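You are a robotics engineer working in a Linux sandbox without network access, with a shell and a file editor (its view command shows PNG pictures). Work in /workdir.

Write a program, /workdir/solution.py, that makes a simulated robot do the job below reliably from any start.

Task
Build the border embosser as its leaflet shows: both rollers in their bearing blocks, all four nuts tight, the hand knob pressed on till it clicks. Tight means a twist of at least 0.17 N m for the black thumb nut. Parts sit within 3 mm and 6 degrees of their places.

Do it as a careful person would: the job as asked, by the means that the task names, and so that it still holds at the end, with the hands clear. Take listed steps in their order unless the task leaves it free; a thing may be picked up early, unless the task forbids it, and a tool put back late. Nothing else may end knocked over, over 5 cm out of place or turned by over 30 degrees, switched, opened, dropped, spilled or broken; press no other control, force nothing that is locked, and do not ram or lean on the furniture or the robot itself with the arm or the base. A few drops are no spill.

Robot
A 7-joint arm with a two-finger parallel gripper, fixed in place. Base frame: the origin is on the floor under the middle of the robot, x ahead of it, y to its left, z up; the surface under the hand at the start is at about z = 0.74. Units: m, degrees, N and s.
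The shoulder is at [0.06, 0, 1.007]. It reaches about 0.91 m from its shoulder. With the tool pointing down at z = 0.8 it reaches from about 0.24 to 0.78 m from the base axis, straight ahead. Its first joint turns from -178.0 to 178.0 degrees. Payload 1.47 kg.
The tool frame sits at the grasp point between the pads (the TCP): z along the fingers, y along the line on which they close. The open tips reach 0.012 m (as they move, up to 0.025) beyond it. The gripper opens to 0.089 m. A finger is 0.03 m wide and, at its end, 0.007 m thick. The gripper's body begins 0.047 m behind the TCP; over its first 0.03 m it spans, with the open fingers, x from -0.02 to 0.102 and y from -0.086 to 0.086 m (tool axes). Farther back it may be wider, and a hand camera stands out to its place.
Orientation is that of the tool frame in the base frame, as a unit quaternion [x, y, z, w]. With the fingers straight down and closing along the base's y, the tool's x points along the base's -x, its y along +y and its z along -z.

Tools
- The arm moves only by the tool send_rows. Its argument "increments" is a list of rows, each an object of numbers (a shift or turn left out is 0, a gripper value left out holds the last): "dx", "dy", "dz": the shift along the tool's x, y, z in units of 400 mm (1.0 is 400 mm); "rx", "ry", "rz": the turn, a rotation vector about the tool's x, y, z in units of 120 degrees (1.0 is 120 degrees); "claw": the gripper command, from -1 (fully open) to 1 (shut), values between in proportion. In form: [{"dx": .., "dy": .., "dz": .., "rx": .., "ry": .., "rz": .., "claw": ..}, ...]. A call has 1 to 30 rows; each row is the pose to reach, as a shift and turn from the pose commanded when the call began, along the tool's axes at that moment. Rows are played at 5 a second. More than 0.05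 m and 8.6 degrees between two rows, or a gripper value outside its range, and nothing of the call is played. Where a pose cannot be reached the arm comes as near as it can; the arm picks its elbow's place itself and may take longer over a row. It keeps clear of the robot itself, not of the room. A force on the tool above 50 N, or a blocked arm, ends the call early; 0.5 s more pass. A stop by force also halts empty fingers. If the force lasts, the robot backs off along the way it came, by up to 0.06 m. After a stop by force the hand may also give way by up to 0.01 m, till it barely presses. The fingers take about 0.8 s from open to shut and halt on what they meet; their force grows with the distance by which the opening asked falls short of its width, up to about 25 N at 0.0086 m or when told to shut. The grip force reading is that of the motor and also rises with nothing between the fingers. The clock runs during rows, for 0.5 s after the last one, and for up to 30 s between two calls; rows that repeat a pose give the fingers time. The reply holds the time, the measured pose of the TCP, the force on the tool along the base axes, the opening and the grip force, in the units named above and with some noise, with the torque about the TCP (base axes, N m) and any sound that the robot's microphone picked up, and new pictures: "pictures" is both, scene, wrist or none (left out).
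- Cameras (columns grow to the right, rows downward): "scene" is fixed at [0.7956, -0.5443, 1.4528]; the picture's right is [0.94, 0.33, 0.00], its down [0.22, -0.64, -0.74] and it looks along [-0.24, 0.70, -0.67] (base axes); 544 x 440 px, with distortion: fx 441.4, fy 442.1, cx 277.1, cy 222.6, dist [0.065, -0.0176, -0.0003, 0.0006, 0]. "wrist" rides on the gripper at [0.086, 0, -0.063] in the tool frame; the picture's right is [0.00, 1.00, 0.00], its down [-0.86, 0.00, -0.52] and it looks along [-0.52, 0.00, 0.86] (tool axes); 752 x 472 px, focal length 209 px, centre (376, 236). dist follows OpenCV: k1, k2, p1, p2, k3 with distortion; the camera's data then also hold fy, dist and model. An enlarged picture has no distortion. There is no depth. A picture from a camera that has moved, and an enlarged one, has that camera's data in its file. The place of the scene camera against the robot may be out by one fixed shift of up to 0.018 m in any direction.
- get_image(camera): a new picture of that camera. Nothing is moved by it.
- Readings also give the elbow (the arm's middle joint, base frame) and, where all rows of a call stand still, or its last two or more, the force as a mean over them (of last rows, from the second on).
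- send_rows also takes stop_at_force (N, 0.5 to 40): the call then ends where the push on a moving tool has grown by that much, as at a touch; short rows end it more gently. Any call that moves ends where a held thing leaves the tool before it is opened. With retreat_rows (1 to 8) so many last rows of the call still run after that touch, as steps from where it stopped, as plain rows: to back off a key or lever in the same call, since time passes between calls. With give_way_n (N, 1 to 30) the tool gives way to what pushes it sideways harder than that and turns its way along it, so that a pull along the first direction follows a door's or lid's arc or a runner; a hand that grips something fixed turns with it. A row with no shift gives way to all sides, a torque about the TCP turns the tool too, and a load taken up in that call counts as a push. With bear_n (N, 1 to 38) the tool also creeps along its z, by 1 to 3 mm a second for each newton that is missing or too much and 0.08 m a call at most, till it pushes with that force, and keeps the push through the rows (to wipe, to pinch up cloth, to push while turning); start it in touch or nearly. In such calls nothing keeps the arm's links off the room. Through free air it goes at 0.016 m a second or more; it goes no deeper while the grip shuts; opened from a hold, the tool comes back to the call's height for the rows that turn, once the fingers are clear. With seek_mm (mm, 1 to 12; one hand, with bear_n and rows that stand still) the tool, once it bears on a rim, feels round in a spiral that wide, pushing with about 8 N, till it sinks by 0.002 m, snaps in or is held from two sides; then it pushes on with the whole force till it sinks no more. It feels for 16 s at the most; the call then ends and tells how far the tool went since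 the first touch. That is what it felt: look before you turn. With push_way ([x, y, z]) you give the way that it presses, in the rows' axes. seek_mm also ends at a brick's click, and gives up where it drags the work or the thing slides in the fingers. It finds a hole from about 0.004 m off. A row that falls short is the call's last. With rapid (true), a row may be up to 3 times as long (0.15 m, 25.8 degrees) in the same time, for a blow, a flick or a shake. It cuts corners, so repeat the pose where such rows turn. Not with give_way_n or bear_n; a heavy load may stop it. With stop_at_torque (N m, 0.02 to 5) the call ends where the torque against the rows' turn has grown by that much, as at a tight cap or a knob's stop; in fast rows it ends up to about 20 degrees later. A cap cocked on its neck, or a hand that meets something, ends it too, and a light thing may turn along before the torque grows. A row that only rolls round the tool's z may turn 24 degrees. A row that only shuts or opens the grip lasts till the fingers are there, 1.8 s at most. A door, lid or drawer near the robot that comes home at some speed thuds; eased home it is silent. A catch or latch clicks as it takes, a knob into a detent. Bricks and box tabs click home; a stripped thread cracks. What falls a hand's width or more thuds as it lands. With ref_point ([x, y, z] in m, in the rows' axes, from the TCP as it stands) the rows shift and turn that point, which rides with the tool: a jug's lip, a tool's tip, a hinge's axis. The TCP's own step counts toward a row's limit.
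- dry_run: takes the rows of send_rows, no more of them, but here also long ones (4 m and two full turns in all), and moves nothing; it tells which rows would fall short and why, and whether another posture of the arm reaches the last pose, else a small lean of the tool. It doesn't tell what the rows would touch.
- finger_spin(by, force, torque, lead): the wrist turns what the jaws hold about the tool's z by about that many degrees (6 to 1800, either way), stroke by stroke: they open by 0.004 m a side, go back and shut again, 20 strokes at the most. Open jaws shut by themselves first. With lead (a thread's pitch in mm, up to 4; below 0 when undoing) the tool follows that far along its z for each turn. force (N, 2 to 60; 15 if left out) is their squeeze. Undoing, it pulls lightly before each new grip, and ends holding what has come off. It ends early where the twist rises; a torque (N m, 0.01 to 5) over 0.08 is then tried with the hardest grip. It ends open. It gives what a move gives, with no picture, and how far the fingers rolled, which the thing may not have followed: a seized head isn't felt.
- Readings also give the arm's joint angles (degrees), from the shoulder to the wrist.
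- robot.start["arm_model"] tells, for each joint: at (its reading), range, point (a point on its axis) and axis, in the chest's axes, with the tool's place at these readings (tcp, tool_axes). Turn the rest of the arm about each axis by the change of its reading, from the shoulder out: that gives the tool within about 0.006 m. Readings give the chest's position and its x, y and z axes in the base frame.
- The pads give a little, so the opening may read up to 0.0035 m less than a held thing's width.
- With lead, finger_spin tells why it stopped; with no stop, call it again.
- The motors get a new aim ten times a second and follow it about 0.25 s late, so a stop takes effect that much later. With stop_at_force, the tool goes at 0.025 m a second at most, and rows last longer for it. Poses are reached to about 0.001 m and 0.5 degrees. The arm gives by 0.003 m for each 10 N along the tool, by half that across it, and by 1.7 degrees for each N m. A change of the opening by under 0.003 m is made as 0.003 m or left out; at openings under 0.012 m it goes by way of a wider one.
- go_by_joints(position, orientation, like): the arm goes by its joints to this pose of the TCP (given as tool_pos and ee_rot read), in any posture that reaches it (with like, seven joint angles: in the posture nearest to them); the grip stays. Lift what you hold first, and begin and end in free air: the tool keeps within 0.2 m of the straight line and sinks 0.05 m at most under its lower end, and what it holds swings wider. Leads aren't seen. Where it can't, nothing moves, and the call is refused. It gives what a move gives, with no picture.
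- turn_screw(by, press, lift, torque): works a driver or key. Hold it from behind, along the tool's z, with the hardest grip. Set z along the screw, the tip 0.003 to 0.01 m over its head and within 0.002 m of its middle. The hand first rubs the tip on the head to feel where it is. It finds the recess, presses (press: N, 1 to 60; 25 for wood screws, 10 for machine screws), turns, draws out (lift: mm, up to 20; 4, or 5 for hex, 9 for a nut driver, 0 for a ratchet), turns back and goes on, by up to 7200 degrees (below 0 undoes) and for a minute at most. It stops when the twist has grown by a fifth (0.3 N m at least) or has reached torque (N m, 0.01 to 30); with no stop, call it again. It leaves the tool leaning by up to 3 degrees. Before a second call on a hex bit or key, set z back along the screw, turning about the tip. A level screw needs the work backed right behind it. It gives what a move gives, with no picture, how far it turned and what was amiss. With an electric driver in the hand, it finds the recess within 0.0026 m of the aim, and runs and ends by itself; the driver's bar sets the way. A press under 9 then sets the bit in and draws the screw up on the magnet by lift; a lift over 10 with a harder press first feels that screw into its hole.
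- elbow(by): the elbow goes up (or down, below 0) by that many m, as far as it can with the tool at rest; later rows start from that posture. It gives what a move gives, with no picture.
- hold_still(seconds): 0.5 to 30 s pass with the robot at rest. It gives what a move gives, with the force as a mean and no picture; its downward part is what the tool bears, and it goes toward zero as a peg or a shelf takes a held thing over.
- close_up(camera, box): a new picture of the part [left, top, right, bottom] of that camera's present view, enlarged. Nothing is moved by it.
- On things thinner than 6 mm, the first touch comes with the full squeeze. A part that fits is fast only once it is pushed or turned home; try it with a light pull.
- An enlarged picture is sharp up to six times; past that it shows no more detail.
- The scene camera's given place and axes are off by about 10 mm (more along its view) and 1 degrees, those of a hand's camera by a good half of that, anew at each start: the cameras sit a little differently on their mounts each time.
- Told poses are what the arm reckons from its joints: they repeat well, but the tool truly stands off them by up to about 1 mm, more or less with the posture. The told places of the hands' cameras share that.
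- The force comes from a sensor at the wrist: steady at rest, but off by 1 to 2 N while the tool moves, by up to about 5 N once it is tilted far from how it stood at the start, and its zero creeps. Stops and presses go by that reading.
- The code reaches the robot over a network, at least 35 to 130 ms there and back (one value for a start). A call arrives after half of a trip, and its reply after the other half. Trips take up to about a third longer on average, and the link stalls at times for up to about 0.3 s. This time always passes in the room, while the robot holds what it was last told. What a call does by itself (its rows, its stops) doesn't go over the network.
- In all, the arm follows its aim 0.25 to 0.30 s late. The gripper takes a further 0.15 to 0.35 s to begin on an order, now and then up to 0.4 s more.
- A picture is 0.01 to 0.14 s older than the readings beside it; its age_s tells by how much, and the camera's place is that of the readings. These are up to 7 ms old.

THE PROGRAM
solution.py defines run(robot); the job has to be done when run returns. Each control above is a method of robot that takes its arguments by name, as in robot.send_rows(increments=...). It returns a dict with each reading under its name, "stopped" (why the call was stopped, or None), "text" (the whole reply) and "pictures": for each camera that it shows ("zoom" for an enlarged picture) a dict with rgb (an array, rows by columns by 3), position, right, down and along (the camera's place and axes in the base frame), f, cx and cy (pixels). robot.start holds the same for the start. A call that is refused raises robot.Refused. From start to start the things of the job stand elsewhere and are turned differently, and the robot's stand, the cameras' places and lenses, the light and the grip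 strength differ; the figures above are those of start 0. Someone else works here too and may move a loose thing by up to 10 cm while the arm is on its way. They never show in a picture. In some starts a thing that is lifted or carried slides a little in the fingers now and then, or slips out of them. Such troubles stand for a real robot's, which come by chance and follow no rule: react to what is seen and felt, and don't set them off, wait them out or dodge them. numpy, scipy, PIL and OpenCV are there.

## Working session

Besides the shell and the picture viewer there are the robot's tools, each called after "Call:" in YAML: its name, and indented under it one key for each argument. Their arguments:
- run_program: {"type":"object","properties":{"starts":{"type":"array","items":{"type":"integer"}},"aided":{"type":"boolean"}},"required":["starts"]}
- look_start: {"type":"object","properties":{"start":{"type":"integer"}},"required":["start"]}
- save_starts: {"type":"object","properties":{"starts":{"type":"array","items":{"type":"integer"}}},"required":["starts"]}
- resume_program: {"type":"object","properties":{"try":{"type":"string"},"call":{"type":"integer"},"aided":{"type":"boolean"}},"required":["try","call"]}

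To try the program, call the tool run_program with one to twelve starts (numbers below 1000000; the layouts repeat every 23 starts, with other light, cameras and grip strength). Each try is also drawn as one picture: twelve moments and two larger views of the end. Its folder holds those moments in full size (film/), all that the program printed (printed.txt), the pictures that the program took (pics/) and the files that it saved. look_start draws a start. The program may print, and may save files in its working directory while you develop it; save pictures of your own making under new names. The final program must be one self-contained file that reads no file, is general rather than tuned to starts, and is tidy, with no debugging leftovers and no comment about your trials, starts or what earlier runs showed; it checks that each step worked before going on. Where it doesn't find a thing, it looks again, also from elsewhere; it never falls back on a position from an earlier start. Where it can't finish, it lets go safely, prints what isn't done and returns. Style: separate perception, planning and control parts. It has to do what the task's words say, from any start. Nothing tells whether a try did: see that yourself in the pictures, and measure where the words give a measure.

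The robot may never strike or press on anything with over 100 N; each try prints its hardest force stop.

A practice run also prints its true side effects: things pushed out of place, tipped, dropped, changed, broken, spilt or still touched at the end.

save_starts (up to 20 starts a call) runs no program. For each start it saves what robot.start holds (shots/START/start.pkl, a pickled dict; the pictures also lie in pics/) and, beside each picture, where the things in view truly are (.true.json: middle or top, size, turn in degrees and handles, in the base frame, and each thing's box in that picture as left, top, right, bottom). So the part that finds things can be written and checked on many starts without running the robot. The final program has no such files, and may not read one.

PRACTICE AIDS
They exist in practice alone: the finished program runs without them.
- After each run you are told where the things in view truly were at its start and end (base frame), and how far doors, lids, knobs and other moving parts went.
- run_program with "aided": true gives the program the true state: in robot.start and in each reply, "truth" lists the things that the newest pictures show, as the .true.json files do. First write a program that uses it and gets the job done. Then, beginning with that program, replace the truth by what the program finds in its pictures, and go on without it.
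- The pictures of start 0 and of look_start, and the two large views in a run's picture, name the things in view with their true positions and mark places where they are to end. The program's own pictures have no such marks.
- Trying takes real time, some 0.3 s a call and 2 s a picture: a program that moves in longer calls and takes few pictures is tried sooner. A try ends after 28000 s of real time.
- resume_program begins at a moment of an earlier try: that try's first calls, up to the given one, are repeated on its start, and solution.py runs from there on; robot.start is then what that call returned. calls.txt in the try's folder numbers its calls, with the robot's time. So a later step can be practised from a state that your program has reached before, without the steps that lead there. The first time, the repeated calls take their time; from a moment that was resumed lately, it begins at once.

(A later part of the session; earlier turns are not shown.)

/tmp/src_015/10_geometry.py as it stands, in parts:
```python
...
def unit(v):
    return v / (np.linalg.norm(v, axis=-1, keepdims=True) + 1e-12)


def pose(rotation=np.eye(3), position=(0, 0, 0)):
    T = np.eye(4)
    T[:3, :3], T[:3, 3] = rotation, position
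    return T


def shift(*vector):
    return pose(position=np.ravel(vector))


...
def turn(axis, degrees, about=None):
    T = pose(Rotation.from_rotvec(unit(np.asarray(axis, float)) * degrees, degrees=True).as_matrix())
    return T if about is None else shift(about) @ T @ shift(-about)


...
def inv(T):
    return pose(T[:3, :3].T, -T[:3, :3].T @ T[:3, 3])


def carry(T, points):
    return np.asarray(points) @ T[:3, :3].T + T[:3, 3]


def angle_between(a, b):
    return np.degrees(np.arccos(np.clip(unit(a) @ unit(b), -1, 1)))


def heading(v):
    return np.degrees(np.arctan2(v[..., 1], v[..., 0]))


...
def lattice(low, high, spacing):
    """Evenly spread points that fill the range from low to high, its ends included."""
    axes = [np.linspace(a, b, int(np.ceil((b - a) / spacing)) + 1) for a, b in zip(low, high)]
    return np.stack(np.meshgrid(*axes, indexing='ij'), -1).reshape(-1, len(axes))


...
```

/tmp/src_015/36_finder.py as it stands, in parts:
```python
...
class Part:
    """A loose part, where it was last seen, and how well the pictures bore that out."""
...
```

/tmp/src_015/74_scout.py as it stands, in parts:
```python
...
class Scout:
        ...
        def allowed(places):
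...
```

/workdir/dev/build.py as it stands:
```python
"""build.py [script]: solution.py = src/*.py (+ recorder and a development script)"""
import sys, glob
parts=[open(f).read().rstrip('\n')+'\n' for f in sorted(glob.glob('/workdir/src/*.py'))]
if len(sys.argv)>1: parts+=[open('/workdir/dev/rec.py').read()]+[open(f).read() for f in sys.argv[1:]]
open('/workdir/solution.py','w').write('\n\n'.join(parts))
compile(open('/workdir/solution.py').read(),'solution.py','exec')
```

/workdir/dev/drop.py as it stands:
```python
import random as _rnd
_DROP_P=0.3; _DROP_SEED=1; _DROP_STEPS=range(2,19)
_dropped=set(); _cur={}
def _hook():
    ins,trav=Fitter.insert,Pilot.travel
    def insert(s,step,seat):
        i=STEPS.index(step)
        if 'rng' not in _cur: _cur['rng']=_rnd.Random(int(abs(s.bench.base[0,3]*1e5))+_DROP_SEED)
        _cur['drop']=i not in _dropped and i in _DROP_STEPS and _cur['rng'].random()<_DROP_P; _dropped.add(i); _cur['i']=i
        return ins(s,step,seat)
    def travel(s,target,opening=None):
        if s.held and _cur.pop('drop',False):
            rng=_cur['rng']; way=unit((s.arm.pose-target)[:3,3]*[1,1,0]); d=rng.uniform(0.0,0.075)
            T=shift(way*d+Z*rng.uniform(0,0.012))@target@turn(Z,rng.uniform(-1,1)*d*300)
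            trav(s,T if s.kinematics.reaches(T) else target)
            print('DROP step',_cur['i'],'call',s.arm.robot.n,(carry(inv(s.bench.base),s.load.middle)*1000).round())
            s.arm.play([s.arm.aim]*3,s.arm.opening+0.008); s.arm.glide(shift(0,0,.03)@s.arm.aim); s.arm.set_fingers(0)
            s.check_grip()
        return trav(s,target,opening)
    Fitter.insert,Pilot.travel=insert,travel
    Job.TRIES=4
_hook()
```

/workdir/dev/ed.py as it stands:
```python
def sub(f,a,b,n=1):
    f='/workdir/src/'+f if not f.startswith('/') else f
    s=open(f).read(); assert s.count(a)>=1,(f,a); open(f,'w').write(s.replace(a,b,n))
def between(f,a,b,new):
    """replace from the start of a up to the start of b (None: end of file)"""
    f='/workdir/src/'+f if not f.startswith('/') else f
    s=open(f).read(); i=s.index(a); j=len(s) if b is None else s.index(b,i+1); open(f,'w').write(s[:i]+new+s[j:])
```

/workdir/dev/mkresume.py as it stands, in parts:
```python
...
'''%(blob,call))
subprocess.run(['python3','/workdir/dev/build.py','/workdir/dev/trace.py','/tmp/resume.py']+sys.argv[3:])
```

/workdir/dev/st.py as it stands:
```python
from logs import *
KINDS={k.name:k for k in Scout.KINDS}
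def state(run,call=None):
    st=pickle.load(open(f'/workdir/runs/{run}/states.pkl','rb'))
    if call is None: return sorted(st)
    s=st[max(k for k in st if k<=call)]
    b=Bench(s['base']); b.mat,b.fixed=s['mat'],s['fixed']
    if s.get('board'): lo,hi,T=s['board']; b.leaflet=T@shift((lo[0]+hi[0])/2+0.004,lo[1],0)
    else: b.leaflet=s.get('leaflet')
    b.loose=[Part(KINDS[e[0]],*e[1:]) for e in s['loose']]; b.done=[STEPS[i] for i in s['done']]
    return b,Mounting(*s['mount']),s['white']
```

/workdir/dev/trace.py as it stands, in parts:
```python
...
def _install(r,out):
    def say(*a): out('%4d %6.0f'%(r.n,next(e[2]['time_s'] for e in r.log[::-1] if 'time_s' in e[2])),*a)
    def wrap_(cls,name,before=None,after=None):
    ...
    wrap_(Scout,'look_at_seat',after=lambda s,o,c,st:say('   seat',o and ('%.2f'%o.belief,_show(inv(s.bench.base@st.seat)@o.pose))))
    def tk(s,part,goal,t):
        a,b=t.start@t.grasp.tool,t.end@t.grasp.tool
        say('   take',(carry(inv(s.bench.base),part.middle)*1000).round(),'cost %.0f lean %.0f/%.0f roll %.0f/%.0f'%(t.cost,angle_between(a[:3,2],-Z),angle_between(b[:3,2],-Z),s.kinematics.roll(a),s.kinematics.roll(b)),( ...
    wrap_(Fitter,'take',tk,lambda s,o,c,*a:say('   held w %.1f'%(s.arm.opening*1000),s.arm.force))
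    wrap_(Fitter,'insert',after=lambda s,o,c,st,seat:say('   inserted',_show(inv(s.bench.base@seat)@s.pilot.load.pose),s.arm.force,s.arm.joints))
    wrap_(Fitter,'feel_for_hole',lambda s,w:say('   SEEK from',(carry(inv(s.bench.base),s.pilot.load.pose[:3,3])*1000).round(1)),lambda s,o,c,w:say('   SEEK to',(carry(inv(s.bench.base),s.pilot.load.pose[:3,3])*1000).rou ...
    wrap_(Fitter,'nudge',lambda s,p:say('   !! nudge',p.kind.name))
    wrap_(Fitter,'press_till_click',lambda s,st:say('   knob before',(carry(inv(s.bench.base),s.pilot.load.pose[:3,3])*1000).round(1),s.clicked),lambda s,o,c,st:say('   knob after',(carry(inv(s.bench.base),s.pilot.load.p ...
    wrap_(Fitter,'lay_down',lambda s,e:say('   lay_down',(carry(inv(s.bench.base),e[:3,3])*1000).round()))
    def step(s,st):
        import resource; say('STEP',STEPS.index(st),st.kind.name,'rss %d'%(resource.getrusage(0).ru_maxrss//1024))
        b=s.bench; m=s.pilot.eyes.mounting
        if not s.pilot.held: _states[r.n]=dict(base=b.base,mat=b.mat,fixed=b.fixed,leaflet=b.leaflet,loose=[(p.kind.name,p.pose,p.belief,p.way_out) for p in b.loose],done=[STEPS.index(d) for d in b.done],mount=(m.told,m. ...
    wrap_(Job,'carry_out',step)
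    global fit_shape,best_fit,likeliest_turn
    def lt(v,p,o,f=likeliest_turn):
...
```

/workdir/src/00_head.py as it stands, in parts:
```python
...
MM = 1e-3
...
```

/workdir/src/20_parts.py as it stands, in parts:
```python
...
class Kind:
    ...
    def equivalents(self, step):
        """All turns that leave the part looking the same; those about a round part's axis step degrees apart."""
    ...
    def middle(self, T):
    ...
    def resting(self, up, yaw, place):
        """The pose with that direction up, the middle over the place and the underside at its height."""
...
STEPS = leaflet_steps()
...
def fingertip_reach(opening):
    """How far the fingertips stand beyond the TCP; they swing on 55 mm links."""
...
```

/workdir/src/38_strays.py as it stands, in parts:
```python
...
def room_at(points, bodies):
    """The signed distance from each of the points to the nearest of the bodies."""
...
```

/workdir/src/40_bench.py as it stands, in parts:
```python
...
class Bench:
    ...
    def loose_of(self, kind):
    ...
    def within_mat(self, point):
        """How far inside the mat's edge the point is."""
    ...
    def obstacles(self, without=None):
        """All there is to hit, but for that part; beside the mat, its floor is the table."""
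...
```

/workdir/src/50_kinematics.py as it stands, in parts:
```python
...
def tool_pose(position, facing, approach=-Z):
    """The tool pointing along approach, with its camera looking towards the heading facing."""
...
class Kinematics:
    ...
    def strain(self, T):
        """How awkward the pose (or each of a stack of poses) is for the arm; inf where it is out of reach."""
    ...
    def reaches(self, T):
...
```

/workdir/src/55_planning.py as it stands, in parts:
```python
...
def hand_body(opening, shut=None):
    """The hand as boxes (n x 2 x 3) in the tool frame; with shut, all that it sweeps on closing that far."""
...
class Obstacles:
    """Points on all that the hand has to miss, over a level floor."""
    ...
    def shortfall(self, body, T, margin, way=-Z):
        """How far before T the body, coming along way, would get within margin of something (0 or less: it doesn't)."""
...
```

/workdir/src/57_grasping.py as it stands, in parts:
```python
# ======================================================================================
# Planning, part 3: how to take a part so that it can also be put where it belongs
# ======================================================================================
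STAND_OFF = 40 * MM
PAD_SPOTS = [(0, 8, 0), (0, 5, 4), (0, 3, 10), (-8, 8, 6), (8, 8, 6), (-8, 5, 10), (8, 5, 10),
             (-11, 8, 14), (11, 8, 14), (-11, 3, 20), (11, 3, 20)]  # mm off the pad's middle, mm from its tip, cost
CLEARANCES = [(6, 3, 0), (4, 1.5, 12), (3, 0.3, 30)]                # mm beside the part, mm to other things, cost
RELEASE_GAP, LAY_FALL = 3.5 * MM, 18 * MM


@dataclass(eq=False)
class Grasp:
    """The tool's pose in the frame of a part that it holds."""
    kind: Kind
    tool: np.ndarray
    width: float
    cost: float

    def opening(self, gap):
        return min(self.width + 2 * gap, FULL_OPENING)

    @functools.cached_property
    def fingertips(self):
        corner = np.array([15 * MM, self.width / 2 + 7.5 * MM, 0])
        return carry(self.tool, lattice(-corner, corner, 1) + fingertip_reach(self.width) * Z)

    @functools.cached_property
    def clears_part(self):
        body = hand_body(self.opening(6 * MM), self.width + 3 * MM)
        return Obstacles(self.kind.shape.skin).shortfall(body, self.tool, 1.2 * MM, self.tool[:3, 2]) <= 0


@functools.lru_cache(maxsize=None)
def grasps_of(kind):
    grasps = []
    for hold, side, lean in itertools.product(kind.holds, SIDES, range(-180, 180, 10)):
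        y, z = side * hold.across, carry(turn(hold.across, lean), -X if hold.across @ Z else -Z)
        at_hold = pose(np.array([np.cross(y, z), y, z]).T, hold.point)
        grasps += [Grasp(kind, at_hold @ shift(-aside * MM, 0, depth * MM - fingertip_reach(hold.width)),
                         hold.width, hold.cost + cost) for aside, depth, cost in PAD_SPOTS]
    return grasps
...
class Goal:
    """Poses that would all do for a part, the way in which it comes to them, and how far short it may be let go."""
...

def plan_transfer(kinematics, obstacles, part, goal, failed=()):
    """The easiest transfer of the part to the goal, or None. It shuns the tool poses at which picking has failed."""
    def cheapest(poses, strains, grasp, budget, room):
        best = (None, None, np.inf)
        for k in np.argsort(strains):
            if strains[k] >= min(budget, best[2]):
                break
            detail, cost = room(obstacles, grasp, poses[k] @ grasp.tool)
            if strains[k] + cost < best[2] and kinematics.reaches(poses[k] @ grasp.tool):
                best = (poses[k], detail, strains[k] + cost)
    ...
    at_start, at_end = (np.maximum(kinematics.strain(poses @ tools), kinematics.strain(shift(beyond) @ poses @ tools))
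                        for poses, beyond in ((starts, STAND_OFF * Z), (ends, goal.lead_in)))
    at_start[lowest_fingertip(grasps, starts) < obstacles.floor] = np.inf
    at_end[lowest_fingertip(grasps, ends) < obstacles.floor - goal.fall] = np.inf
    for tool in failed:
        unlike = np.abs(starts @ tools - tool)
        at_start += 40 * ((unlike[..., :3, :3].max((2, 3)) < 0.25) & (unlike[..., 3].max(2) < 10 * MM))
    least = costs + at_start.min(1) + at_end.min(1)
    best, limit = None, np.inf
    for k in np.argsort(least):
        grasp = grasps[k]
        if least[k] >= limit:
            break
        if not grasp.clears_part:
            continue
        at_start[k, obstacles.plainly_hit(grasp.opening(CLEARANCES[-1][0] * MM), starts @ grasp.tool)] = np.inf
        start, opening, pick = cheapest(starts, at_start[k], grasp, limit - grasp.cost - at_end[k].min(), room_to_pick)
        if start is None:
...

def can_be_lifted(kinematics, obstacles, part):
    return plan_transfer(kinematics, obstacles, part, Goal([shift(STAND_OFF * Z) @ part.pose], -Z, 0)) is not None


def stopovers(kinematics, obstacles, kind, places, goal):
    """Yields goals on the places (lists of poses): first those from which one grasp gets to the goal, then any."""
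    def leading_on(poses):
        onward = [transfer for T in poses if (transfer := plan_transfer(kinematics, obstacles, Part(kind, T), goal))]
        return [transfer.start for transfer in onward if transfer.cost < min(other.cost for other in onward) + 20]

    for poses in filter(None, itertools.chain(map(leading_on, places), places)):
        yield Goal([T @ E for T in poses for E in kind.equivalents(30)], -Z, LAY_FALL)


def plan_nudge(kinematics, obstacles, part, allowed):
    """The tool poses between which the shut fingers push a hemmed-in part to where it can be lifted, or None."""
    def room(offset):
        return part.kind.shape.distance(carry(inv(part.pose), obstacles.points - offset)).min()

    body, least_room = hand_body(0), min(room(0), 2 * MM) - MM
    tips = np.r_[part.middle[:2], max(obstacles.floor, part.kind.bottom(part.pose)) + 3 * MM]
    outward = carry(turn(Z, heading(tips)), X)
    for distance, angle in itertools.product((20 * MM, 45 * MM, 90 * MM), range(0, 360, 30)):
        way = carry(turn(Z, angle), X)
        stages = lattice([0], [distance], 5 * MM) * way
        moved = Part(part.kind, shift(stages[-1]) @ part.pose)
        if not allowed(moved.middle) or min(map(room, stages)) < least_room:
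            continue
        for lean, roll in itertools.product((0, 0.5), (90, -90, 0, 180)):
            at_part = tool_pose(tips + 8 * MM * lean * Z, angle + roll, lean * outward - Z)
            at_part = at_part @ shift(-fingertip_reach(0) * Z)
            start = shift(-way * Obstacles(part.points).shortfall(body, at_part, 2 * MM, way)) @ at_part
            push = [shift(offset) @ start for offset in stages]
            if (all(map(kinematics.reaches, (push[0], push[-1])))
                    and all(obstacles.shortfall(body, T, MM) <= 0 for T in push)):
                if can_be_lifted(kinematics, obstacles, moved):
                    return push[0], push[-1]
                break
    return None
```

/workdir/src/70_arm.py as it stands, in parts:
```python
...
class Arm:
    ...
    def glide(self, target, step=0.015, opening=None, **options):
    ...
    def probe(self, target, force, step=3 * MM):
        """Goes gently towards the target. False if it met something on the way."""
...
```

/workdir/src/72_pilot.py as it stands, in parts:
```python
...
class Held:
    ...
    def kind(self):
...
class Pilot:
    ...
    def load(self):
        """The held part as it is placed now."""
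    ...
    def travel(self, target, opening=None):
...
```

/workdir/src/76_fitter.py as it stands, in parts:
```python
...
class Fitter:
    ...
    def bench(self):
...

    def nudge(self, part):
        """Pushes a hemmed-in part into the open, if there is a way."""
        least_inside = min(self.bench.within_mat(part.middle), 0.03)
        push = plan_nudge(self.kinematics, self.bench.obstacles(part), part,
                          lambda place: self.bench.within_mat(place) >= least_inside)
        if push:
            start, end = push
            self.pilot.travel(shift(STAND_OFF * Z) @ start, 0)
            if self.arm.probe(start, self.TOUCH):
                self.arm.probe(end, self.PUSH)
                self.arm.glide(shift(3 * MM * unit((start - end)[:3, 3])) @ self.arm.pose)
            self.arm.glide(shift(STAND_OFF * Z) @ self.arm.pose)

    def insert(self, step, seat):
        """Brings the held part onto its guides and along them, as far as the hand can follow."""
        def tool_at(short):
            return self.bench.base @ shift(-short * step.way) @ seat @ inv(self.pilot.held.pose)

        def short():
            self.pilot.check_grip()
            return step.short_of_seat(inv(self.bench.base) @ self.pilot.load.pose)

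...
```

```bash
cd /workdir/dev; python3 - <<'E'
from ed import *
between('57_grasping.py','\n\ndef plan_nudge',None,'')
sub('57_grasping.py','def plan_transfer(kinematics, obstacles, part, goal, failed=()):\n    """The easiest transfer of the part to the goal, or None. It shuns the tool poses at which picking has failed."""','def plan_transfer(kinematics, obstacles, part, goal, failed=(), limit=np.inf):\n    """The easiest transfer of the part to the goal at a cost under limit, or None. It shuns picks that have failed."""')
sub('57_grasping.py','    best, limit = None, np.inf\n','    best = None\n')
between('57_grasping.py','def can_be_lifted','\n\ndef stopovers','''def can_be_lifted(kinematics, obstacles, part, limit=np.inf):
    goal = Goal([shift(STAND_OFF * Z) @ part.pose], -Z, 0)
    return plan_transfer(kinematics, obstacles, part, goal, limit=limit) is not None
''')
open('/workdir/src/58_nudging.py','w').write('''# ======================================================================================
# Planning, part 4: getting a hemmed-in part into the open with the shut fingers
# ======================================================================================
@dataclass
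class Nudge:
    """The tool goes to start, which is on the part's top if it drags it and else behind it, and shifts by offset."""
    start: np.ndarray
    offset: np.ndarray
    drags: bool


def pushing_poses(part, way, floor):
    """Tool poses that have the shut fingertips just behind the part."""
    tips = np.r_[part.middle[:2], max(floor, part.kind.bottom(part.pose)) + 3 * MM]
    outward = carry(turn(Z, heading(tips)), X)
    for lean, roll in itertools.product((0, 0.5), (90, -90, 0, 180)):
        T = tool_pose(tips + 8 * MM * lean * Z, heading(way) + roll, lean * outward - Z) @ shift(-fingertip_reach(0) * Z)
        yield shift(-way * Obstacles(part.points).shortfall(hand_body(0), T, 2 * MM, way)) @ T


def dragging_poses(kinematics, part):
    """Tool poses that have the shut fingertips, or else a corner of them, on the part's top; the easiest first."""
    points = part.points
    top = points[points[:, 2] > points[:, 2].max() - 1.5 * MM].mean(0)
    leans = [-Z] + [carry(turn(Z, yaw) @ turn(Y, lean), -Z) for lean in (15, 30, 45) for yaw in range(0, 360, 45)]
    spots = lattice((-13 * MM, -5 * MM, fingertip_reach(0)), (13 * MM, 5 * MM, fingertip_reach(0)), np.inf)
    options = []
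    for approach, facing in itertools.product(leans, range(0, 360, 20)):
        T = tool_pose(top, facing, approach)
        heights = spots @ T[2, :3]
        options += [(kinematics.strain(T) + np.hypot(*spot[:2]) / MM, T @ shift(-spot))
                    for spot in spots[heights < heights.min() + MM]]
    return [shift(0, 0, Obstacles(points).shortfall(hand_body(0), T, 0)) @ T
            for cost, T in sorted(options, key=lambda option: option[0]) if cost < np.inf]


def plan_nudge(kinematics, obstacles, part, allowed):
    """The shortest nudge that takes the part to an allowed place where it is easily lifted, or None."""
    def room(offset):
        return part.kind.shape.distance(carry(inv(part.pose), obstacles.points - offset)).min()

    def settled(offset):
        while room(offset - 2 * MM * Z) > least_room and bottom + offset[2] > obstacles.floor + 2 * MM:
            offset = offset - 2 * MM * Z
        return Part(part.kind, shift(offset) @ part.pose)

    def clear(T):
        return obstacles.shortfall(hand_body(0), T, MM, T[:3, 2]) <= 0

    def works(start, stages):
        return (all(clear(shift(offset) @ start) for offset in stages[::-1])
                and kinematics.reaches(start) and kinematics.reaches(shift(stages[-1]) @ start))

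    least_room, bottom = min(room(0), 2 * MM) - MM, part.kind.bottom(part.pose)
    on_top = list(filter(clear, dragging_poses(kinematics, part)))
    for distance, angle in itertools.product((10 * MM, 20 * MM, 45 * MM, 90 * MM), range(0, 360, 30)):
        way = carry(turn(Z, angle), X)
        stages = lattice([0], [distance], 5 * MM) * way
        if not allowed(part.middle + stages[-1]) or min(map(room, stages)) < least_room:
            continue
        options = [(T, False) for T in pushing_poses(part, way, obstacles.floor)] + [(T, True) for T in on_top]
        nudge = next((Nudge(T, stages[-1], drags) for T, drags in options if works(T, stages)), None)
        if nudge and can_be_lifted(kinematics, obstacles, settled(nudge.offset), 60):
            return nudge
    return None
''')
sub('/workdir/src/58_nudging.py',"    spots = lattice((-13 * MM, -5 * MM, fingertip_reach(0)), (13 * MM, 5 * MM, fingertip_reach(0)), np.inf)\n","    spots = np.array([(x * MM, y * MM, fingertip_reach(0)) for x in (-13, 0, 13) for y in (-5, 0, 5)])\n")
between('76_fitter.py','    def nudge(self','    def insert(','''    def nudge(self, part):
        """Pushes or drags a hemmed-in part into the open, if there is a way."""
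        least_inside = min(self.bench.within_mat(part.middle), 0.03)
        nudge = plan_nudge(self.kinematics, self.bench.obstacles(part), part,
                           lambda place: self.bench.within_mat(place) >= least_inside)
        if nudge is None:
            return
        self.pilot.travel(nudge.start @ shift(-STAND_OFF * Z), 0)
        if self.arm.probe(nudge.start @ shift(-4 * MM * nudge.drags * Z), self.TOUCH):
            if nudge.drags:
                self.arm.probe(shift(-4 * MM * Z) @ nudge.start, self.TOUCH / 2, 0.7 * MM)
                self.arm.glide(shift(-MM * Z) @ self.arm.pose)
            self.arm.probe(shift(nudge.offset) @ self.arm.aim, self.PUSH)
            self.arm.glide(shift(3 * MM * (Z if nudge.drags else -unit(nudge.offset))) @ self.arm.pose)
        self.arm.glide(self.arm.pose @ shift(-STAND_OFF * Z))

''')
E
cat > t9.py <<'E'
"""Monte Carlo: a nut or spacer lying somewhere on / about the assembly"""
from st import *
import time,sys,collections
rng=np.random.default_rng(int(sys.argv[1])); N=int(sys.argv[2])
runs=['022_start%d'%s for s in range(23,31)]
tally=collections.Counter()
for n in range(N):
    r=runs[rng.integers(len(runs))]; st=pickle.load(open(f'/workdir/runs/{r}/states.pkl','rb')); K=Kinematics(next(v['start'] for v in st.values() if v['start']))
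    want=rng.choice([9,10,11,12,14,15,16,17]); c=next(k for k in sorted(st) if len(st[k]['done'])==want); b,m,w=state(r,c)
    step=STEPS[want]; kind=step.kind; part=b.loose_of(kind)[0]; obs=b.obstacles(part); B=b.base
    asm=[p.body for p in b.assembly]
    for _ in range(2000):
        zone=rng.choice(['feed','back','front','side','near'],p=[.3,.2,.15,.1,.25])
        x,y,z={'feed':(rng.uniform(-26,26),rng.uniform(-62,-15),39),'back':(rng.uniform(-52,52),rng.uniform(15,43),0),'front':(rng.uniform(-80,80),rng.uniform(-80,-40),0),'side':(rng.choice([-1,1])*rng.uniform(70,82),rng.uniform(-40,40),0),'near':(rng.uniform(-115,115),rng.uniform(-110,120),-14)}[zone]
        ri=rng.integers(len(kind.rests)); T=kind.resting(kind.rests[ri],rng.uniform(0,360),carry(B,np.array([x,y,z+.2])*MM)); part.pose=T
        if room_at(part.points,asm).min()>-0.1*MM and kind.shape.distance(carry(inv(T),obs.points)).min()>-.1*MM and not(zone=='front' and abs(x)<45 and y>-64): break
    goal=Goal([B@step.seat@E for E in kind.equivalents(15)],B[:3,:3]@step.way,step.fall,B[:3,:3]@step.lead_in)
    t0=time.time(); obs=b.obstacles(part)
    if (t:=plan_transfer(K,obs,part,goal)): res='direct %.0f'%t.cost
    elif can_be_lifted(K,obs,part): res='lift'
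    else:
        o=plan_nudge(K,obs,part,lambda p:b.within_mat(p)>=min(b.within_mat(part.middle),0.03))
        res='NONE' if not o else '%s %s lean %.0f'%('drag' if o.drags else 'push',(B[:3,:3].T@o.offset*1000).round()[:2],angle_between(o.start[:3,2],-Z))
    tally[zone,res.split()[0]]+=1
    print(r,want,kind.name,zone,'rest',ri,round(x),round(y),res,'%.0fs'%(time.time()-t0),flush=True)
print(sorted(tally.items()))
E
(timeout 560 python3 t9.py 1 40 > /tmp/a.txt 2>&1 & timeout 560 python3 t9.py 2 40 > /tmp/b.txt 2>&1; wait); cat /tmp/a.txt /tmp/b.txt
```

```text
022_start26 14 thumb nut near rest 1 51 82 direct 37 1s
022_start26 10 spacer front rest 1 63 -63 drag [ 7. -7.] lean 0 93s
022_start23 15 thumb nut feed rest 1 -4 -57 direct 58 40s
022_start29 10 spacer near rest 0 18 113 direct 6 0s
022_start24 16 thumb nut front rest 2 56 -75 direct 87 21s
022_start30 17 thumb nut front rest 3 71 -72 lift 16s
022_start28 14 thumb nut front rest 1 -76 -62 direct 36 10s
022_start28 16 thumb nut front rest 0 45 -70 direct 39 5s
022_start27 9 spacer feed rest 0 9 -35 direct 27 10s
022_start28 10 spacer feed rest 0 -12 -48 direct 9 1s
022_start25 9 spacer feed rest 0 -4 -40 direct 17 14s
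022_start24 12 spacer back rest 0 -43 41 direct 43 10s
022_start27 16 thumb nut near rest 3 -35 64 NONE 6s
022_start28 10 spacer feed rest 0 3 -36 direct 17 8s
022_start26 11 spacer feed rest 1 7 -53 direct 82 25s
022_start28 11 spacer feed rest 0 -1 -44 direct 4 1s
022_start25 12 spacer back rest 0 18 21 NONE 37s
022_start25 17 thumb nut back rest 0 -34 32 NONE 21s
022_start26 12 spacer back rest 0 1 22 drag [-14.  14.] lean 0 35s
022_start23 14 thumb nut near rest 0 -18 101 direct 10 0s
022_start29 10 spacer near rest 1 70 94 lift 6s
022_start26 17 thumb nut feed rest 1 -6 -41 direct 73 16s
022_start28 11 spacer near rest 1 -109 -71 direct 100 4s
022_start25 9 spacer back rest 0 0 41 direct 45 11s
022_start30 17 thumb nut feed rest 0 -8 -44 drag [ -3. -10.] lean 0 75s
022_start25 14 thumb nut near rest 0 -15 -109 direct 11 2s
022_start24 16 thumb nut feed rest 2 -16 -49 lift 4s
022_start28 9 spacer front rest 0 13 -65 NONE 42s
022_start29 11 spacer feed rest 0 16 -58 direct 18 4s
022_start30 12 spacer front rest 0 4 -71 direct 31 6s
022_start26 12 spacer feed rest 1 3 -26 lift 20s
022_start30 9 spacer feed rest 1 6 -44 direct 102 21s
022_start26 17 thumb nut front rest 3 -63 -80 lift 11s
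022_start27 9 spacer near rest 0 44 95 direct 3 0s
022_start30 10 spacer back rest 0 22 36 direct 34 6s
022_start24 14 thumb nut back rest 3 -33 37 drag [7. 7.] lean 30 11s
022_start23 17 thumb nut feed rest 0 -7 -58 direct 40 13s
022_start29 15 thumb nut back rest 3 5 33 NONE 107s
022_start24 11 spacer feed rest 1 12 -57 direct 89 34s
022_start26 11 spacer front rest 1 -7 -69 NONE 33s
022_start28 14 thumb nut front rest 3 -39 -73 drag [-43. -12.] lean 45 153s
022_start27 14 thumb nut feed rest 2 -12 -40 drag [  3. -10.] lean 0 42s
022_start27 9 spacer back rest 0 37 20 NONE 35s
022_start30 11 spacer feed rest 0 1 -33 direct 11 2s
022_start25 9 spacer near rest 0 99 33 direct 22 1s
022_start26 14 thumb nut near rest 0 84 -103 direct 7 1s
022_start26 11 spacer near rest 1 -64 74 direct 89 8s
022_start26 15 thumb nut near rest 3 103 8 drag [14. 14.] lean 0 15s
022_start27 17 thumb nut near rest 0 40 108 direct 43 7s
022_start28 12 spacer near rest 0 22 115 direct 41 5s
022_start23 14 thumb nut back rest 3 18 30 NONE 15s
022_start29 17 thumb nut front rest 2 55 -74 lift 5s
```

```bash
cd /workdir; sed -i 's/_DROP_P=0.3; _DROP_SEED=1/_DROP_P=0.4; _DROP_SEED=2/; s/Job.TRIES=4/Job.TRIES=6/' dev/drop.py
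python3 - <<'E'
import sys; sys.path.insert(0,'dev')
from ed import *
sub('/workdir/dev/trace.py',"""    wrap_(Fitter,'press_till_click'""","""    global plan_nudge
    def pn(k,o,p,a,f=plan_nudge):
        n=f(k,o,p,a); say('   !! nudge plan',n and (n.drags,(n.offset*1000).round(),round(angle_between(n.start[:3,2],-Z)))); return n
    plan_nudge=pn
    wrap_(Scout,'search_assembly',after=lambda s,o,c,k:say('   !! strays',[(round(float(p.belief),2),(carry(inv(s.bench.base),p.middle)*1000).round().tolist(),round(angle_between(p.pose[:3,2],Z))) for p in o]))
    wrap_(Fitter,'press_till_click'""")
E
python3 dev/build.py; python3 dev/lint.py; python3 dev/build.py dev/drop.py dev/trace.py
```

```text
undefined []
unused ['run']
long [(1592, 121)]
```

Call:
run_program:
  starts: [7,8,9,10,11,12]
  aided: true

```text
start 7: the program ran to its end; ended at 1559 s after 628 calls; force stops 0; side effects: none; picture: runs/025_start7/film.png
truly, at the start (base frame, m): black bearing block middle [0.417, 0.544, 0.758], turned 150.0 degrees; black bearing block middle [0.268, 0.548, 0.756], turned 34.0 degrees; white bearing block middle [0.421, 0.491, 0.761], turned -45.0 degrees; white bearing block middle [0.343, 0.414, 0.761], turned -45.0 degrees; blue bearing block middle [0.453, 0.444, 0.754], turned -2.0 degrees; blue bearing block middle [0.413, 0.352, 0.754], turned 5.0 degrees; black rubber roller middle [0.803, 0.124, 0.761], turned -135.0 degrees; gold pattern roller middle [0.759, 0.068, 0.761], turned -135.0 degrees; silver feed plate middle [0.386, 0.241, 0.759], turned 137.0 degrees; cream bridge middle [0.245, 0.335, 0.76], turned -78.0 degrees; red spacer middle [0.779, -0.021, 0.753], turned 149.0 degrees; red spacer middle [0.632, -0.086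, 0.753], turned 125.0 degrees; red spacer middle [0.676, 0.076, 0.753], turned -159.0 degrees; red spacer middle [0.804, -0.111, 0.747], turned -37.0 degrees; black thumb nut middle [0.57, 0.004, 0.753], turned 85.0 degrees; black thumb nut middle [0.643, -0.048, 0.753], turned -49.0 degrees
truly, at the end (base frame, m): black bearing block middle [0.544, 0.315, 0.772], turned 136.0 degrees; black bearing block middle [0.631, 0.231, 0.772], turned -44.0 degrees; white bearing block middle [0.544, 0.315, 0.799], turned -44.0 degrees; white bearing block middle [0.63, 0.231, 0.799], turned -44.0 degrees; blue bearing block middle [0.544, 0.315, 0.823], turned -44.0 degrees; blue bearing block middle [0.63, 0.231, 0.823], turned -44.0 degrees; black rubber roller middle [0.587, 0.273, 0.783], turned -134.0 degrees; gold pattern roller middle [0.593, 0.267, 0.814], turned 46.0 degrees; silver feed plate middle [0.557, 0.242, 0.801], turned 136.0 degrees; cream bridge middle [0.587, 0.272, 0.853], turned 136.0 degrees; red spacer middle [0.65, 0.251, 0.838], turned -172.0 degrees; red spacer middle [0.525, 0.295, 0.838], turned -169.0 degrees; red spacer middle [0.61, 0.211, 0.838], turned 31.0 degrees; black thumb nut middle [0.525, 0.295, 0.859], turned 86.0 degrees; black thumb nut middle [0.65, 0.251, 0.859], turned 7.0 degrees; black thumb nut middle [0.707, -0.106, 0.753], turned -45.0 degrees
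DROP step 3 call 97 [-35. -76. 122.]
Setback: the feed plate slipped out of the fingers.
DROP step 9 call 247 [-34. -34. 125.]
Setback: the spacer slipped out of the fingers.
DROP step 11 call 314 [ -3. -11. 122.]
Setback: the spacer slipped out of the fingers.
Setback: the spacer is not where it was.
DROP step 12 call 373 [116. -42. 119.]
Setback: the spacer slipped out of the fingers.
Setback: the bridge slipped out of the fingers.
DROP step 16 call 536 [-55.  26. 121.]
Setback: the thumb nut slipped out of the fingers.
Setback: the thumb nut could not be taken as it lay.
Setback: the thumb nut could not be taken as it lay.
Setback: the thumb nut could not be taken as it lay.
Setback: the thumb nut could not be taken as it lay.
Setback: the thumb nut could not be taken as it lay.
Not finished, because the thumb nut could not be taken as it lay. Still to be mounted: thumb nut, thumb nut, hand knob.

start 8: the program ran to its end; ended at 2079 s after 749 calls; force stops 0; side effects: none; picture: runs/025_start8/film.png
truly, at the start (base frame, m): black bearing block middle [0.196, 0.702, 0.755], turned 41.0 degrees; black bearing block middle [0.259, 0.799, 0.752], turned -162.0 degrees; white bearing block middle [0.385, 0.668, 0.761], turned -45.0 degrees; white bearing block middle [0.339, 0.607, 0.761], turned 23.0 degrees; blue bearing block middle [0.438, 0.615, 0.754], turned -45.0 degrees; blue bearing block middle [0.361, 0.537, 0.754], turned -45.0 degrees; black rubber roller middle [0.767, 0.301, 0.761], turned -135.0 degrees; gold pattern roller middle [0.724, 0.245, 0.761], turned -136.0 degrees; silver feed plate middle [0.378, 0.378, 0.761], turned -45.0 degrees; cream bridge middle [0.215, 0.491, 0.76], turned -20.0 degrees; red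 spacer middle [0.582, 0.223, 0.753], turned 76.0 degrees; red spacer middle [0.692, 0.221, 0.753], turned 163.0 degrees; red spacer middle [0.646, 0.25, 0.753], turned 44.0 degrees; red spacer middle [0.768, 0.073, 0.747], turned 15.0 degrees; black thumb nut middle [0.701, 0.115, 0.753], turned -136.0 degrees; black thumb nut middle [0.729, 0.18, 0.753], turned -140.0 degrees
truly, at the end (base frame, m): black bearing block middle [0.51, 0.491, 0.772], turned -43.0 degrees; black bearing block middle [0.599, 0.41, 0.772], turned 137.0 degrees; white bearing block middle [0.599, 0.41, 0.799], turned -42.0 degrees; white bearing block middle [0.51, 0.491, 0.799], turned -43.0 degrees; blue bearing block middle [0.599, 0.41, 0.823], turned -42.0 degrees; blue bearing block middle [0.51, 0.491, 0.823], turned -43.0 degrees; black rubber roller middle [0.554, 0.451, 0.783], turned -132.0 degrees; gold pattern roller middle [0.562, 0.444, 0.814], turned 47.0 degrees; silver feed plate middle [0.525, 0.419, 0.801], turned -42.0 degrees; cream bridge middle [0.555, 0.45, 0.853], turned 138.0 degrees; red spacer middle [0.491, 0.469, 0.838], turned -167.0 degrees; red spacer middle [0.618, 0.431, 0.838], turned 72.0 degrees; red spacer middle [0.58, 0.389, 0.838], turned -106.0 degrees; black thumb nut middle [0.58, 0.389, 0.859], turned -169.0 degrees; black thumb nut middle [0.491, 0.47, 0.859], turned 152.0 degrees; black thumb nut middle [0.617, 0.43, 0.859], turned -36.0 degrees
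Setback: the black bearing block slipped out of the fingers.
Setback: the black bearing block slipped out of the fingers.
Setback: the black bearing block slipped out of the fingers.
DROP step 5 call 193 [  7.   5. 127.]
Setback: the white bearing block slipped out of the fingers.
Setback: the spacer is not where it was.
DROP step 12 call 372 [ 73. -31. 122.]
Setback: the spacer slipped out of the fingers.
Setback: the spacer could not be taken as it lay.
Setback: the spacer could not be taken as it lay.
DROP step 15 call 538 [105.  -2. 121.]
Setback: the thumb nut slipped out of the fingers.
DROP step 18 call 693 [ 93. -25. 135.]
Setback: the hand knob slipped out of the fingers.
The embosser is built: four nuts are tight and the knob has clicked.

start 9: the program ran to its end; ended at 1719 s after 658 calls; force stops 0; side effects: none; picture: runs/025_start9/film.png
truly, at the start (base frame, m): black bearing block middle [0.217, 0.576, 0.755], turned -138.0 degrees; black bearing block middle [0.301, 0.491, 0.758], turned -153.0 degrees; white bearing block middle [0.437, 0.553, 0.761], turned -59.0 degrees; white bearing block middle [0.385, 0.566, 0.761], turned 137.0 degrees; blue bearing block middle [0.602, 0.45, 0.754], turned 67.0 degrees; blue bearing block middle [0.396, 0.431, 0.754], turned -45.0 degrees; black rubber roller middle [0.803, 0.194, 0.761], turned -135.0 degrees; gold pattern roller middle [0.759, 0.139, 0.761], turned -135.0 degrees; silver feed plate middle [0.421, 0.248, 0.76], turned 43.0 degrees; cream bridge middle [0.269, 0.41, 0.762], turned -45.0 degrees; red spacer middle [0.587, 0.065, 0.753], turned 81.0 degrees; red spacer middle [0.641, 0.05, 0.753], turned 11.0 degrees; red spacer middle [0.664, 0.128, 0.753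], turned -74.0 degrees; red spacer middle [0.749, -0.106, 0.747], turned 139.0 degrees; black thumb nut middle [0.74, 0.002, 0.753], turned 38.0 degrees; black thumb nut middle [0.603, 0.019, 0.753], turned 54.0 degrees
truly, at the end (base frame, m): black bearing block middle [0.629, 0.303, 0.772], turned 134.0 degrees; black bearing block middle [0.544, 0.389, 0.772], turned 134.0 degrees; white bearing block middle [0.544, 0.389, 0.799], turned -45.0 degrees; white bearing block middle [0.629, 0.303, 0.799], turned 134.0 degrees; blue bearing block middle [0.629, 0.303, 0.823], turned 134.0 degrees; blue bearing block middle [0.545, 0.389, 0.823], turned -45.0 degrees; black rubber roller middle [0.586, 0.346, 0.783], turned 44.0 degrees; gold pattern roller middle [0.593, 0.34, 0.814], turned -136.0 degrees; silver feed plate middle [0.556, 0.316, 0.801], turned 134.0 degrees; cream bridge middle [0.587, 0.346, 0.853], turned 135.0 degrees; red spacer middle [0.524, 0.369, 0.838], turned 116.0 degrees; red spacer middle [0.565, 0.408, 0.838], turned 46.0 degrees; red spacer middle [0.609, 0.283, 0.838], turned 172.0 degrees; black thumb nut middle [0.592, 0.347, 0.868], turned 102.0 degrees; black thumb nut middle [0.524, 0.369, 0.859], turned 54.0 degrees; black thumb nut middle [0.648, 0.323, 0.859], turned -111.0 degrees
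DROP step 6 call 159 [ 51.  -3. 132.]
Setback: the gold roller slipped out of the fingers.
DROP step 13 call 336 [-31. -20. 126.]
Setback: the bridge slipped out of the fingers.
DROP step 16 call 458 [  2.   2. 121.]
Setback: the thumb nut slipped out of the fingers.
Setback: the thumb nut is not where it was.
Setback: the thumb nut is not where it was.
Setback: the thumb nut is not where it was.
Setback: the thumb nut is not where it was.
Setback: the thumb nut is not where it was.
Setback: the thumb nut could not be taken as it lay.
Setback: the thumb nut could not be taken as it lay.
Not finished, because the thumb nut could not be taken as it lay. Still to be mounted: thumb nut, hand knob.

start 10: the program ran to its end; ended at 1956 s after 758 calls; force stops 0; side effects: none; picture: runs/025_start10/film.png
truly, at the start (base frame, m): black bearing block middle [0.106, 0.537, 0.758], turned -112.0 degrees; black bearing block middle [0.131, 0.613, 0.756], turned -169.0 degrees; white bearing block middle [0.274, 0.54, 0.761], turned 171.0 degrees; white bearing block middle [0.202, 0.484, 0.761], turned -45.0 degrees; blue bearing block middle [0.482, 0.459, 0.748], turned -135.0 degrees; blue bearing block middle [0.29, 0.389, 0.754], turned 85.0 degrees; black rubber roller middle [0.661, 0.194, 0.761], turned -135.0 degrees; gold pattern roller middle [0.618, 0.139, 0.761], turned -135.0 degrees; silver feed plate middle [0.236, 0.32, 0.758], turned -29.0 degrees; cream bridge middle [0.127, 0.41, 0.762], turned -45.0 degrees; red spacer middle [0.524, 0.19, 0.753], turned 40.0 degrees; red spacer middle [0.551, 0.129, 0.753], turned -71.0 degrees; red spacer middle [0.55, 0.041, 0.753], turned -135.0 degrees; red spacer middle [0.615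, 0.014, 0.753], turned -45.0 degrees; black thumb nut middle [0.575, -0.013, 0.753], turned -142.0 degrees; black thumb nut middle [0.583, 0.066, 0.753], turned -92.0 degrees
truly, at the end (base frame, m): black bearing block middle [0.486, 0.302, 0.772], turned 135.0 degrees; white bearing block middle [0.402, 0.386, 0.799], turned 135.0 degrees; white bearing block middle [0.486, 0.302, 0.799], turned 135.0 degrees; blue bearing block middle [0.402, 0.387, 0.823], turned 135.0 degrees; blue bearing block middle [0.486, 0.303, 0.823], turned 135.0 degrees; black rubber roller middle [0.444, 0.344, 0.783], turned 45.0 degrees; gold pattern roller middle [0.45, 0.339, 0.814], turned -135.0 degrees; silver feed plate middle [0.413, 0.315, 0.801], turned -45.0 degrees; cream bridge middle [0.444, 0.343, 0.853], turned -45.0 degrees; red spacer middle [0.382, 0.366, 0.838], turned 65.0 degrees; red spacer middle [0.466, 0.282, 0.838], turned -9.0 degrees; black thumb nut middle [0.382, 0.367, 0.859], turned -139.0 degrees; black thumb nut middle [0.506, 0.322, 0.859], turned -94.0 degrees; black thumb nut middle [0.421, 0.407, 0.859], turned 88.0 degrees; black thumb nut middle [0.423, 0.326, 0.806], turned 92.0 degrees; purple hand knob middle [0.371, 0.173, 0.768], turned -132.0 degrees
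DROP step 3 call 96 [-54. -93. 119.]
Setback: the feed plate slipped out of the fingers.
DROP step 5 call 168 [ 24.  -8. 132.]
Setback: the white bearing block slipped out of the fingers.
Setback: the white bearing block could not be taken as it lay.
DROP step 6 call 250 [ 82.  -8. 136.]
Setback: the gold roller slipped out of the fingers.
DROP step 7 call 297 [-103.  -41.  120.]
Setback: the blue bearing block slipped out of the fingers.
DROP step 13 call 447 [-40. -27. 120.]
Setback: the bridge slipped out of the fingers.
DROP step 15 call 537 [110.   4. 125.]
Setback: the thumb nut slipped out of the fingers.
Setback: the thumb nut could not be taken as it lay.
Setback: the thumb nut is not where it was.
Setback: the thumb nut is not where it was.
DROP step 17 call 713 [  4. -27. 128.]
Setback: the thumb nut slipped out of the fingers.
Setback: the thumb nut could not be taken as it lay.
Setback: no good hold on the thumb nut.
Not finished, because no good hold on the thumb nut. Still to be mounted: thumb nut, hand knob.

start 11: the program ran to its end; ended at 2135 s after 765 calls; force stops 0; side effects: none; picture: runs/025_start11/film.png
truly, at the start (base frame, m): black bearing block middle [0.145, 0.63, 0.756], turned 66.0 degrees; black bearing block middle [0.232, 0.699, 0.757], turned 85.0 degrees; white bearing block middle [0.349, 0.651, 0.761], turned 94.0 degrees; white bearing block middle [0.269, 0.58, 0.761], turned -41.0 degrees; blue bearing block middle [0.424, 0.6, 0.754], turned -112.0 degrees; blue bearing block middle [0.355, 0.501, 0.754], turned -42.0 degrees; black rubber roller middle [0.732, 0.265, 0.761], turned -135.0 degrees; gold pattern roller middle [0.688, 0.21, 0.761], turned -135.0 degrees; silver feed plate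 middle [0.302, 0.377, 0.758], turned 41.0 degrees; cream bridge middle [0.198, 0.481, 0.762], turned -45.0 degrees; red spacer middle [0.725, 0.012, 0.747], turned -70.0 degrees; red spacer middle [0.614, 0.156, 0.753], turned 12.0 degrees; red spacer middle [0.646, 0.074, 0.753], turned 101.0 degrees; red spacer middle [0.487, 0.134, 0.753], turned -105.0 degrees; black thumb nut middle [0.662, 0.002, 0.75], turned -122.0 degrees; black thumb nut middle [0.649, 0.134, 0.753], turned -51.0 degrees
truly, at the end (base frame, m): black bearing block middle [0.473, 0.457, 0.772], turned -46.0 degrees; black bearing block middle [0.557, 0.37, 0.772], turned 134.0 degrees; white bearing block middle [0.556, 0.371, 0.799], turned 134.0 degrees; white bearing block middle [0.473, 0.457, 0.799], turned -46.0 degrees; blue bearing block middle [0.556, 0.371, 0.823], turned 134.0 degrees; blue bearing block middle [0.473, 0.457, 0.823], turned -46.0 degrees; black rubber roller middle [0.514, 0.414, 0.783], turned -136.0 degrees; gold pattern roller middle [0.521, 0.407, 0.814], turned 44.0 degrees; silver feed plate middle [0.484, 0.384, 0.801], turned -46.0 degrees; cream bridge middle [0.515, 0.413, 0.853], turned 134.0 degrees; red spacer middle [0.493, 0.477, 0.838], turned -9.0 degrees; red spacer middle [0.576, 0.39, 0.838], turned 75.0 degrees; red spacer middle [0.453, 0.437, 0.838], turned 140.0 degrees; red spacer middle [0.536, 0.351, 0.838], turned -99.0 degrees; black thumb nut middle [0.536, 0.351, 0.859], turned -57.0 degrees; black thumb nut middle [0.576, 0.39, 0.859], turned -76.0 degrees
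DROP step 2 call 76 [ 38.   5. 129.]
Setback: the rubber roller slipped out of the fingers.
DROP step 4 call 143 [-128.  -18.  139.]
Setback: the white bearing block slipped out of the fingers.
DROP step 5 call 188 [ 40.   3. 130.]
Setback: the white bearing block slipped out of the fingers.
DROP step 8 call 282 [ 55.   2. 130.]
Setback: the blue bearing block slipped out of the fingers.
DROP step 10 call 366 [ 84.  19. 129.]
Setback: the spacer slipped out of the fingers.
Setback: the spacer could not be taken as it lay.
Setback: the bridge slipped out of the fingers.
DROP step 14 call 495 [-23. -41. 121.]
Setback: the thumb nut slipped out of the fingers.
Setback: the thumb nut could not be taken as it lay.
Setback: the thumb nut could not be taken as it lay.
The embosser is built: four nuts are tight and the knob has clicked.

start 12: the program ran to its end; ended at 1284 s after 559 calls; force stops 0; side effects: em nut1 on the floor; picture: runs/025_start12/film.png
truly, at the start (base frame, m): black bearing block middle [0.387, 0.56, 0.758], turned 22.0 degrees; black bearing block middle [0.262, 0.489, 0.758], turned 143.0 degrees; white bearing block middle [0.421, 0.491, 0.761], turned -45.0 degrees; white bearing block middle [0.371, 0.412, 0.761], turned 35.0 degrees; blue bearing block middle [0.443, 0.636, 0.748], turned 38.0 degrees; blue bearing block middle [0.448, 0.331, 0.754], turned 110.0 degrees; black rubber roller middle [0.803, 0.124, 0.761], turned -135.0 degrees; gold pattern roller middle [0.759, 0.068, 0.761], turned -135.0 degrees; silver feed plate middle [0.459, 0.145, 0.753], turned 44.0 degrees; cream bridge middle [0.269, 0.339, 0.762], turned -45.0 degrees; red spacer middle [0.762, -0.1, 0.753], turned 147.0 degrees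; red spacer middle [0.725, -0.049, 0.753], turned -166.0 degrees; red spacer middle [0.751, -0.014, 0.753], turned -27.0 degrees; red spacer middle [0.826, -0.125, 0.747], turned 31.0 degrees; black thumb nut middle [0.657, 0.097, 0.753], turned -90.0 degrees; black thumb nut middle [0.562, -0.059, 0.752], turned 126.0 degrees
truly, at the end (base frame, m): black bearing block middle [0.628, 0.232, 0.772], turned -45.0 degrees; white bearing block middle [0.543, 0.317, 0.799], turned -45.0 degrees; white bearing block middle [0.628, 0.232, 0.799], turned -45.0 degrees; blue bearing block middle [0.628, 0.232, 0.823], turned -45.0 degrees; blue bearing block middle [0.542, 0.317, 0.823], turned 135.0 degrees; black rubber roller middle [0.586, 0.275, 0.783], turned 45.0 degrees; gold pattern roller middle [0.591, 0.268, 0.814], turned 45.0 degrees; silver feed plate middle [0.554, 0.244, 0.801], turned 135.0 degrees; cream bridge middle [0.585, 0.274, 0.853], turned 135.0 degrees; red spacer middle [0.523, 0.297, 0.838], turned -139.0 degrees; red spacer middle [0.647, 0.251, 0.838], turned 2.0 degrees; red spacer middle [0.608, 0.212, 0.838], turned 47.0 degrees; black thumb nut middle [0.734, 0.278, 0.752], turned 165.0 degrees; black thumb nut middle [0.493, -0.279, 0.012], turned -169.0 degrees; black thumb nut middle [0.648, 0.252, 0.859], turned -152.0 degrees; black thumb nut middle [0.523, 0.297, 0.859], turned -157.0 degrees
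DROP step 2 call 78 [ 50.   8. 131.]
Setback: the rubber roller slipped out of the fingers.
DROP step 3 call 125 [ -12. -115.  129.]
Setback: the feed plate slipped out of the fingers.
DROP step 4 call 173 [-80.   4. 135.]
Setback: the white bearing block slipped out of the fingers.
Setback: the thumb nut is not where it was.
DROP step 16 call 489 [ 11.  15. 120.]
Setback: the thumb nut slipped out of the fingers.
Setback: it found no way there; nothing moved.
Setback: it found no way there; nothing moved.
Setback: it found no way there; nothing moved.
Setback: it found no way there; nothing moved.
Not finished, because it found no way there; nothing moved. Still to be mounted: thumb nut, thumb nut, hand knob.
Setback: it found no way there; nothing moved.
Setback: it found no way there; nothing moved.
Setback: it found no way there; nothing moved.
Setback: it found no way there; nothing moved.
Setback: it found no way there; nothing moved.
Setback: it found no way there; nothing moved.
```

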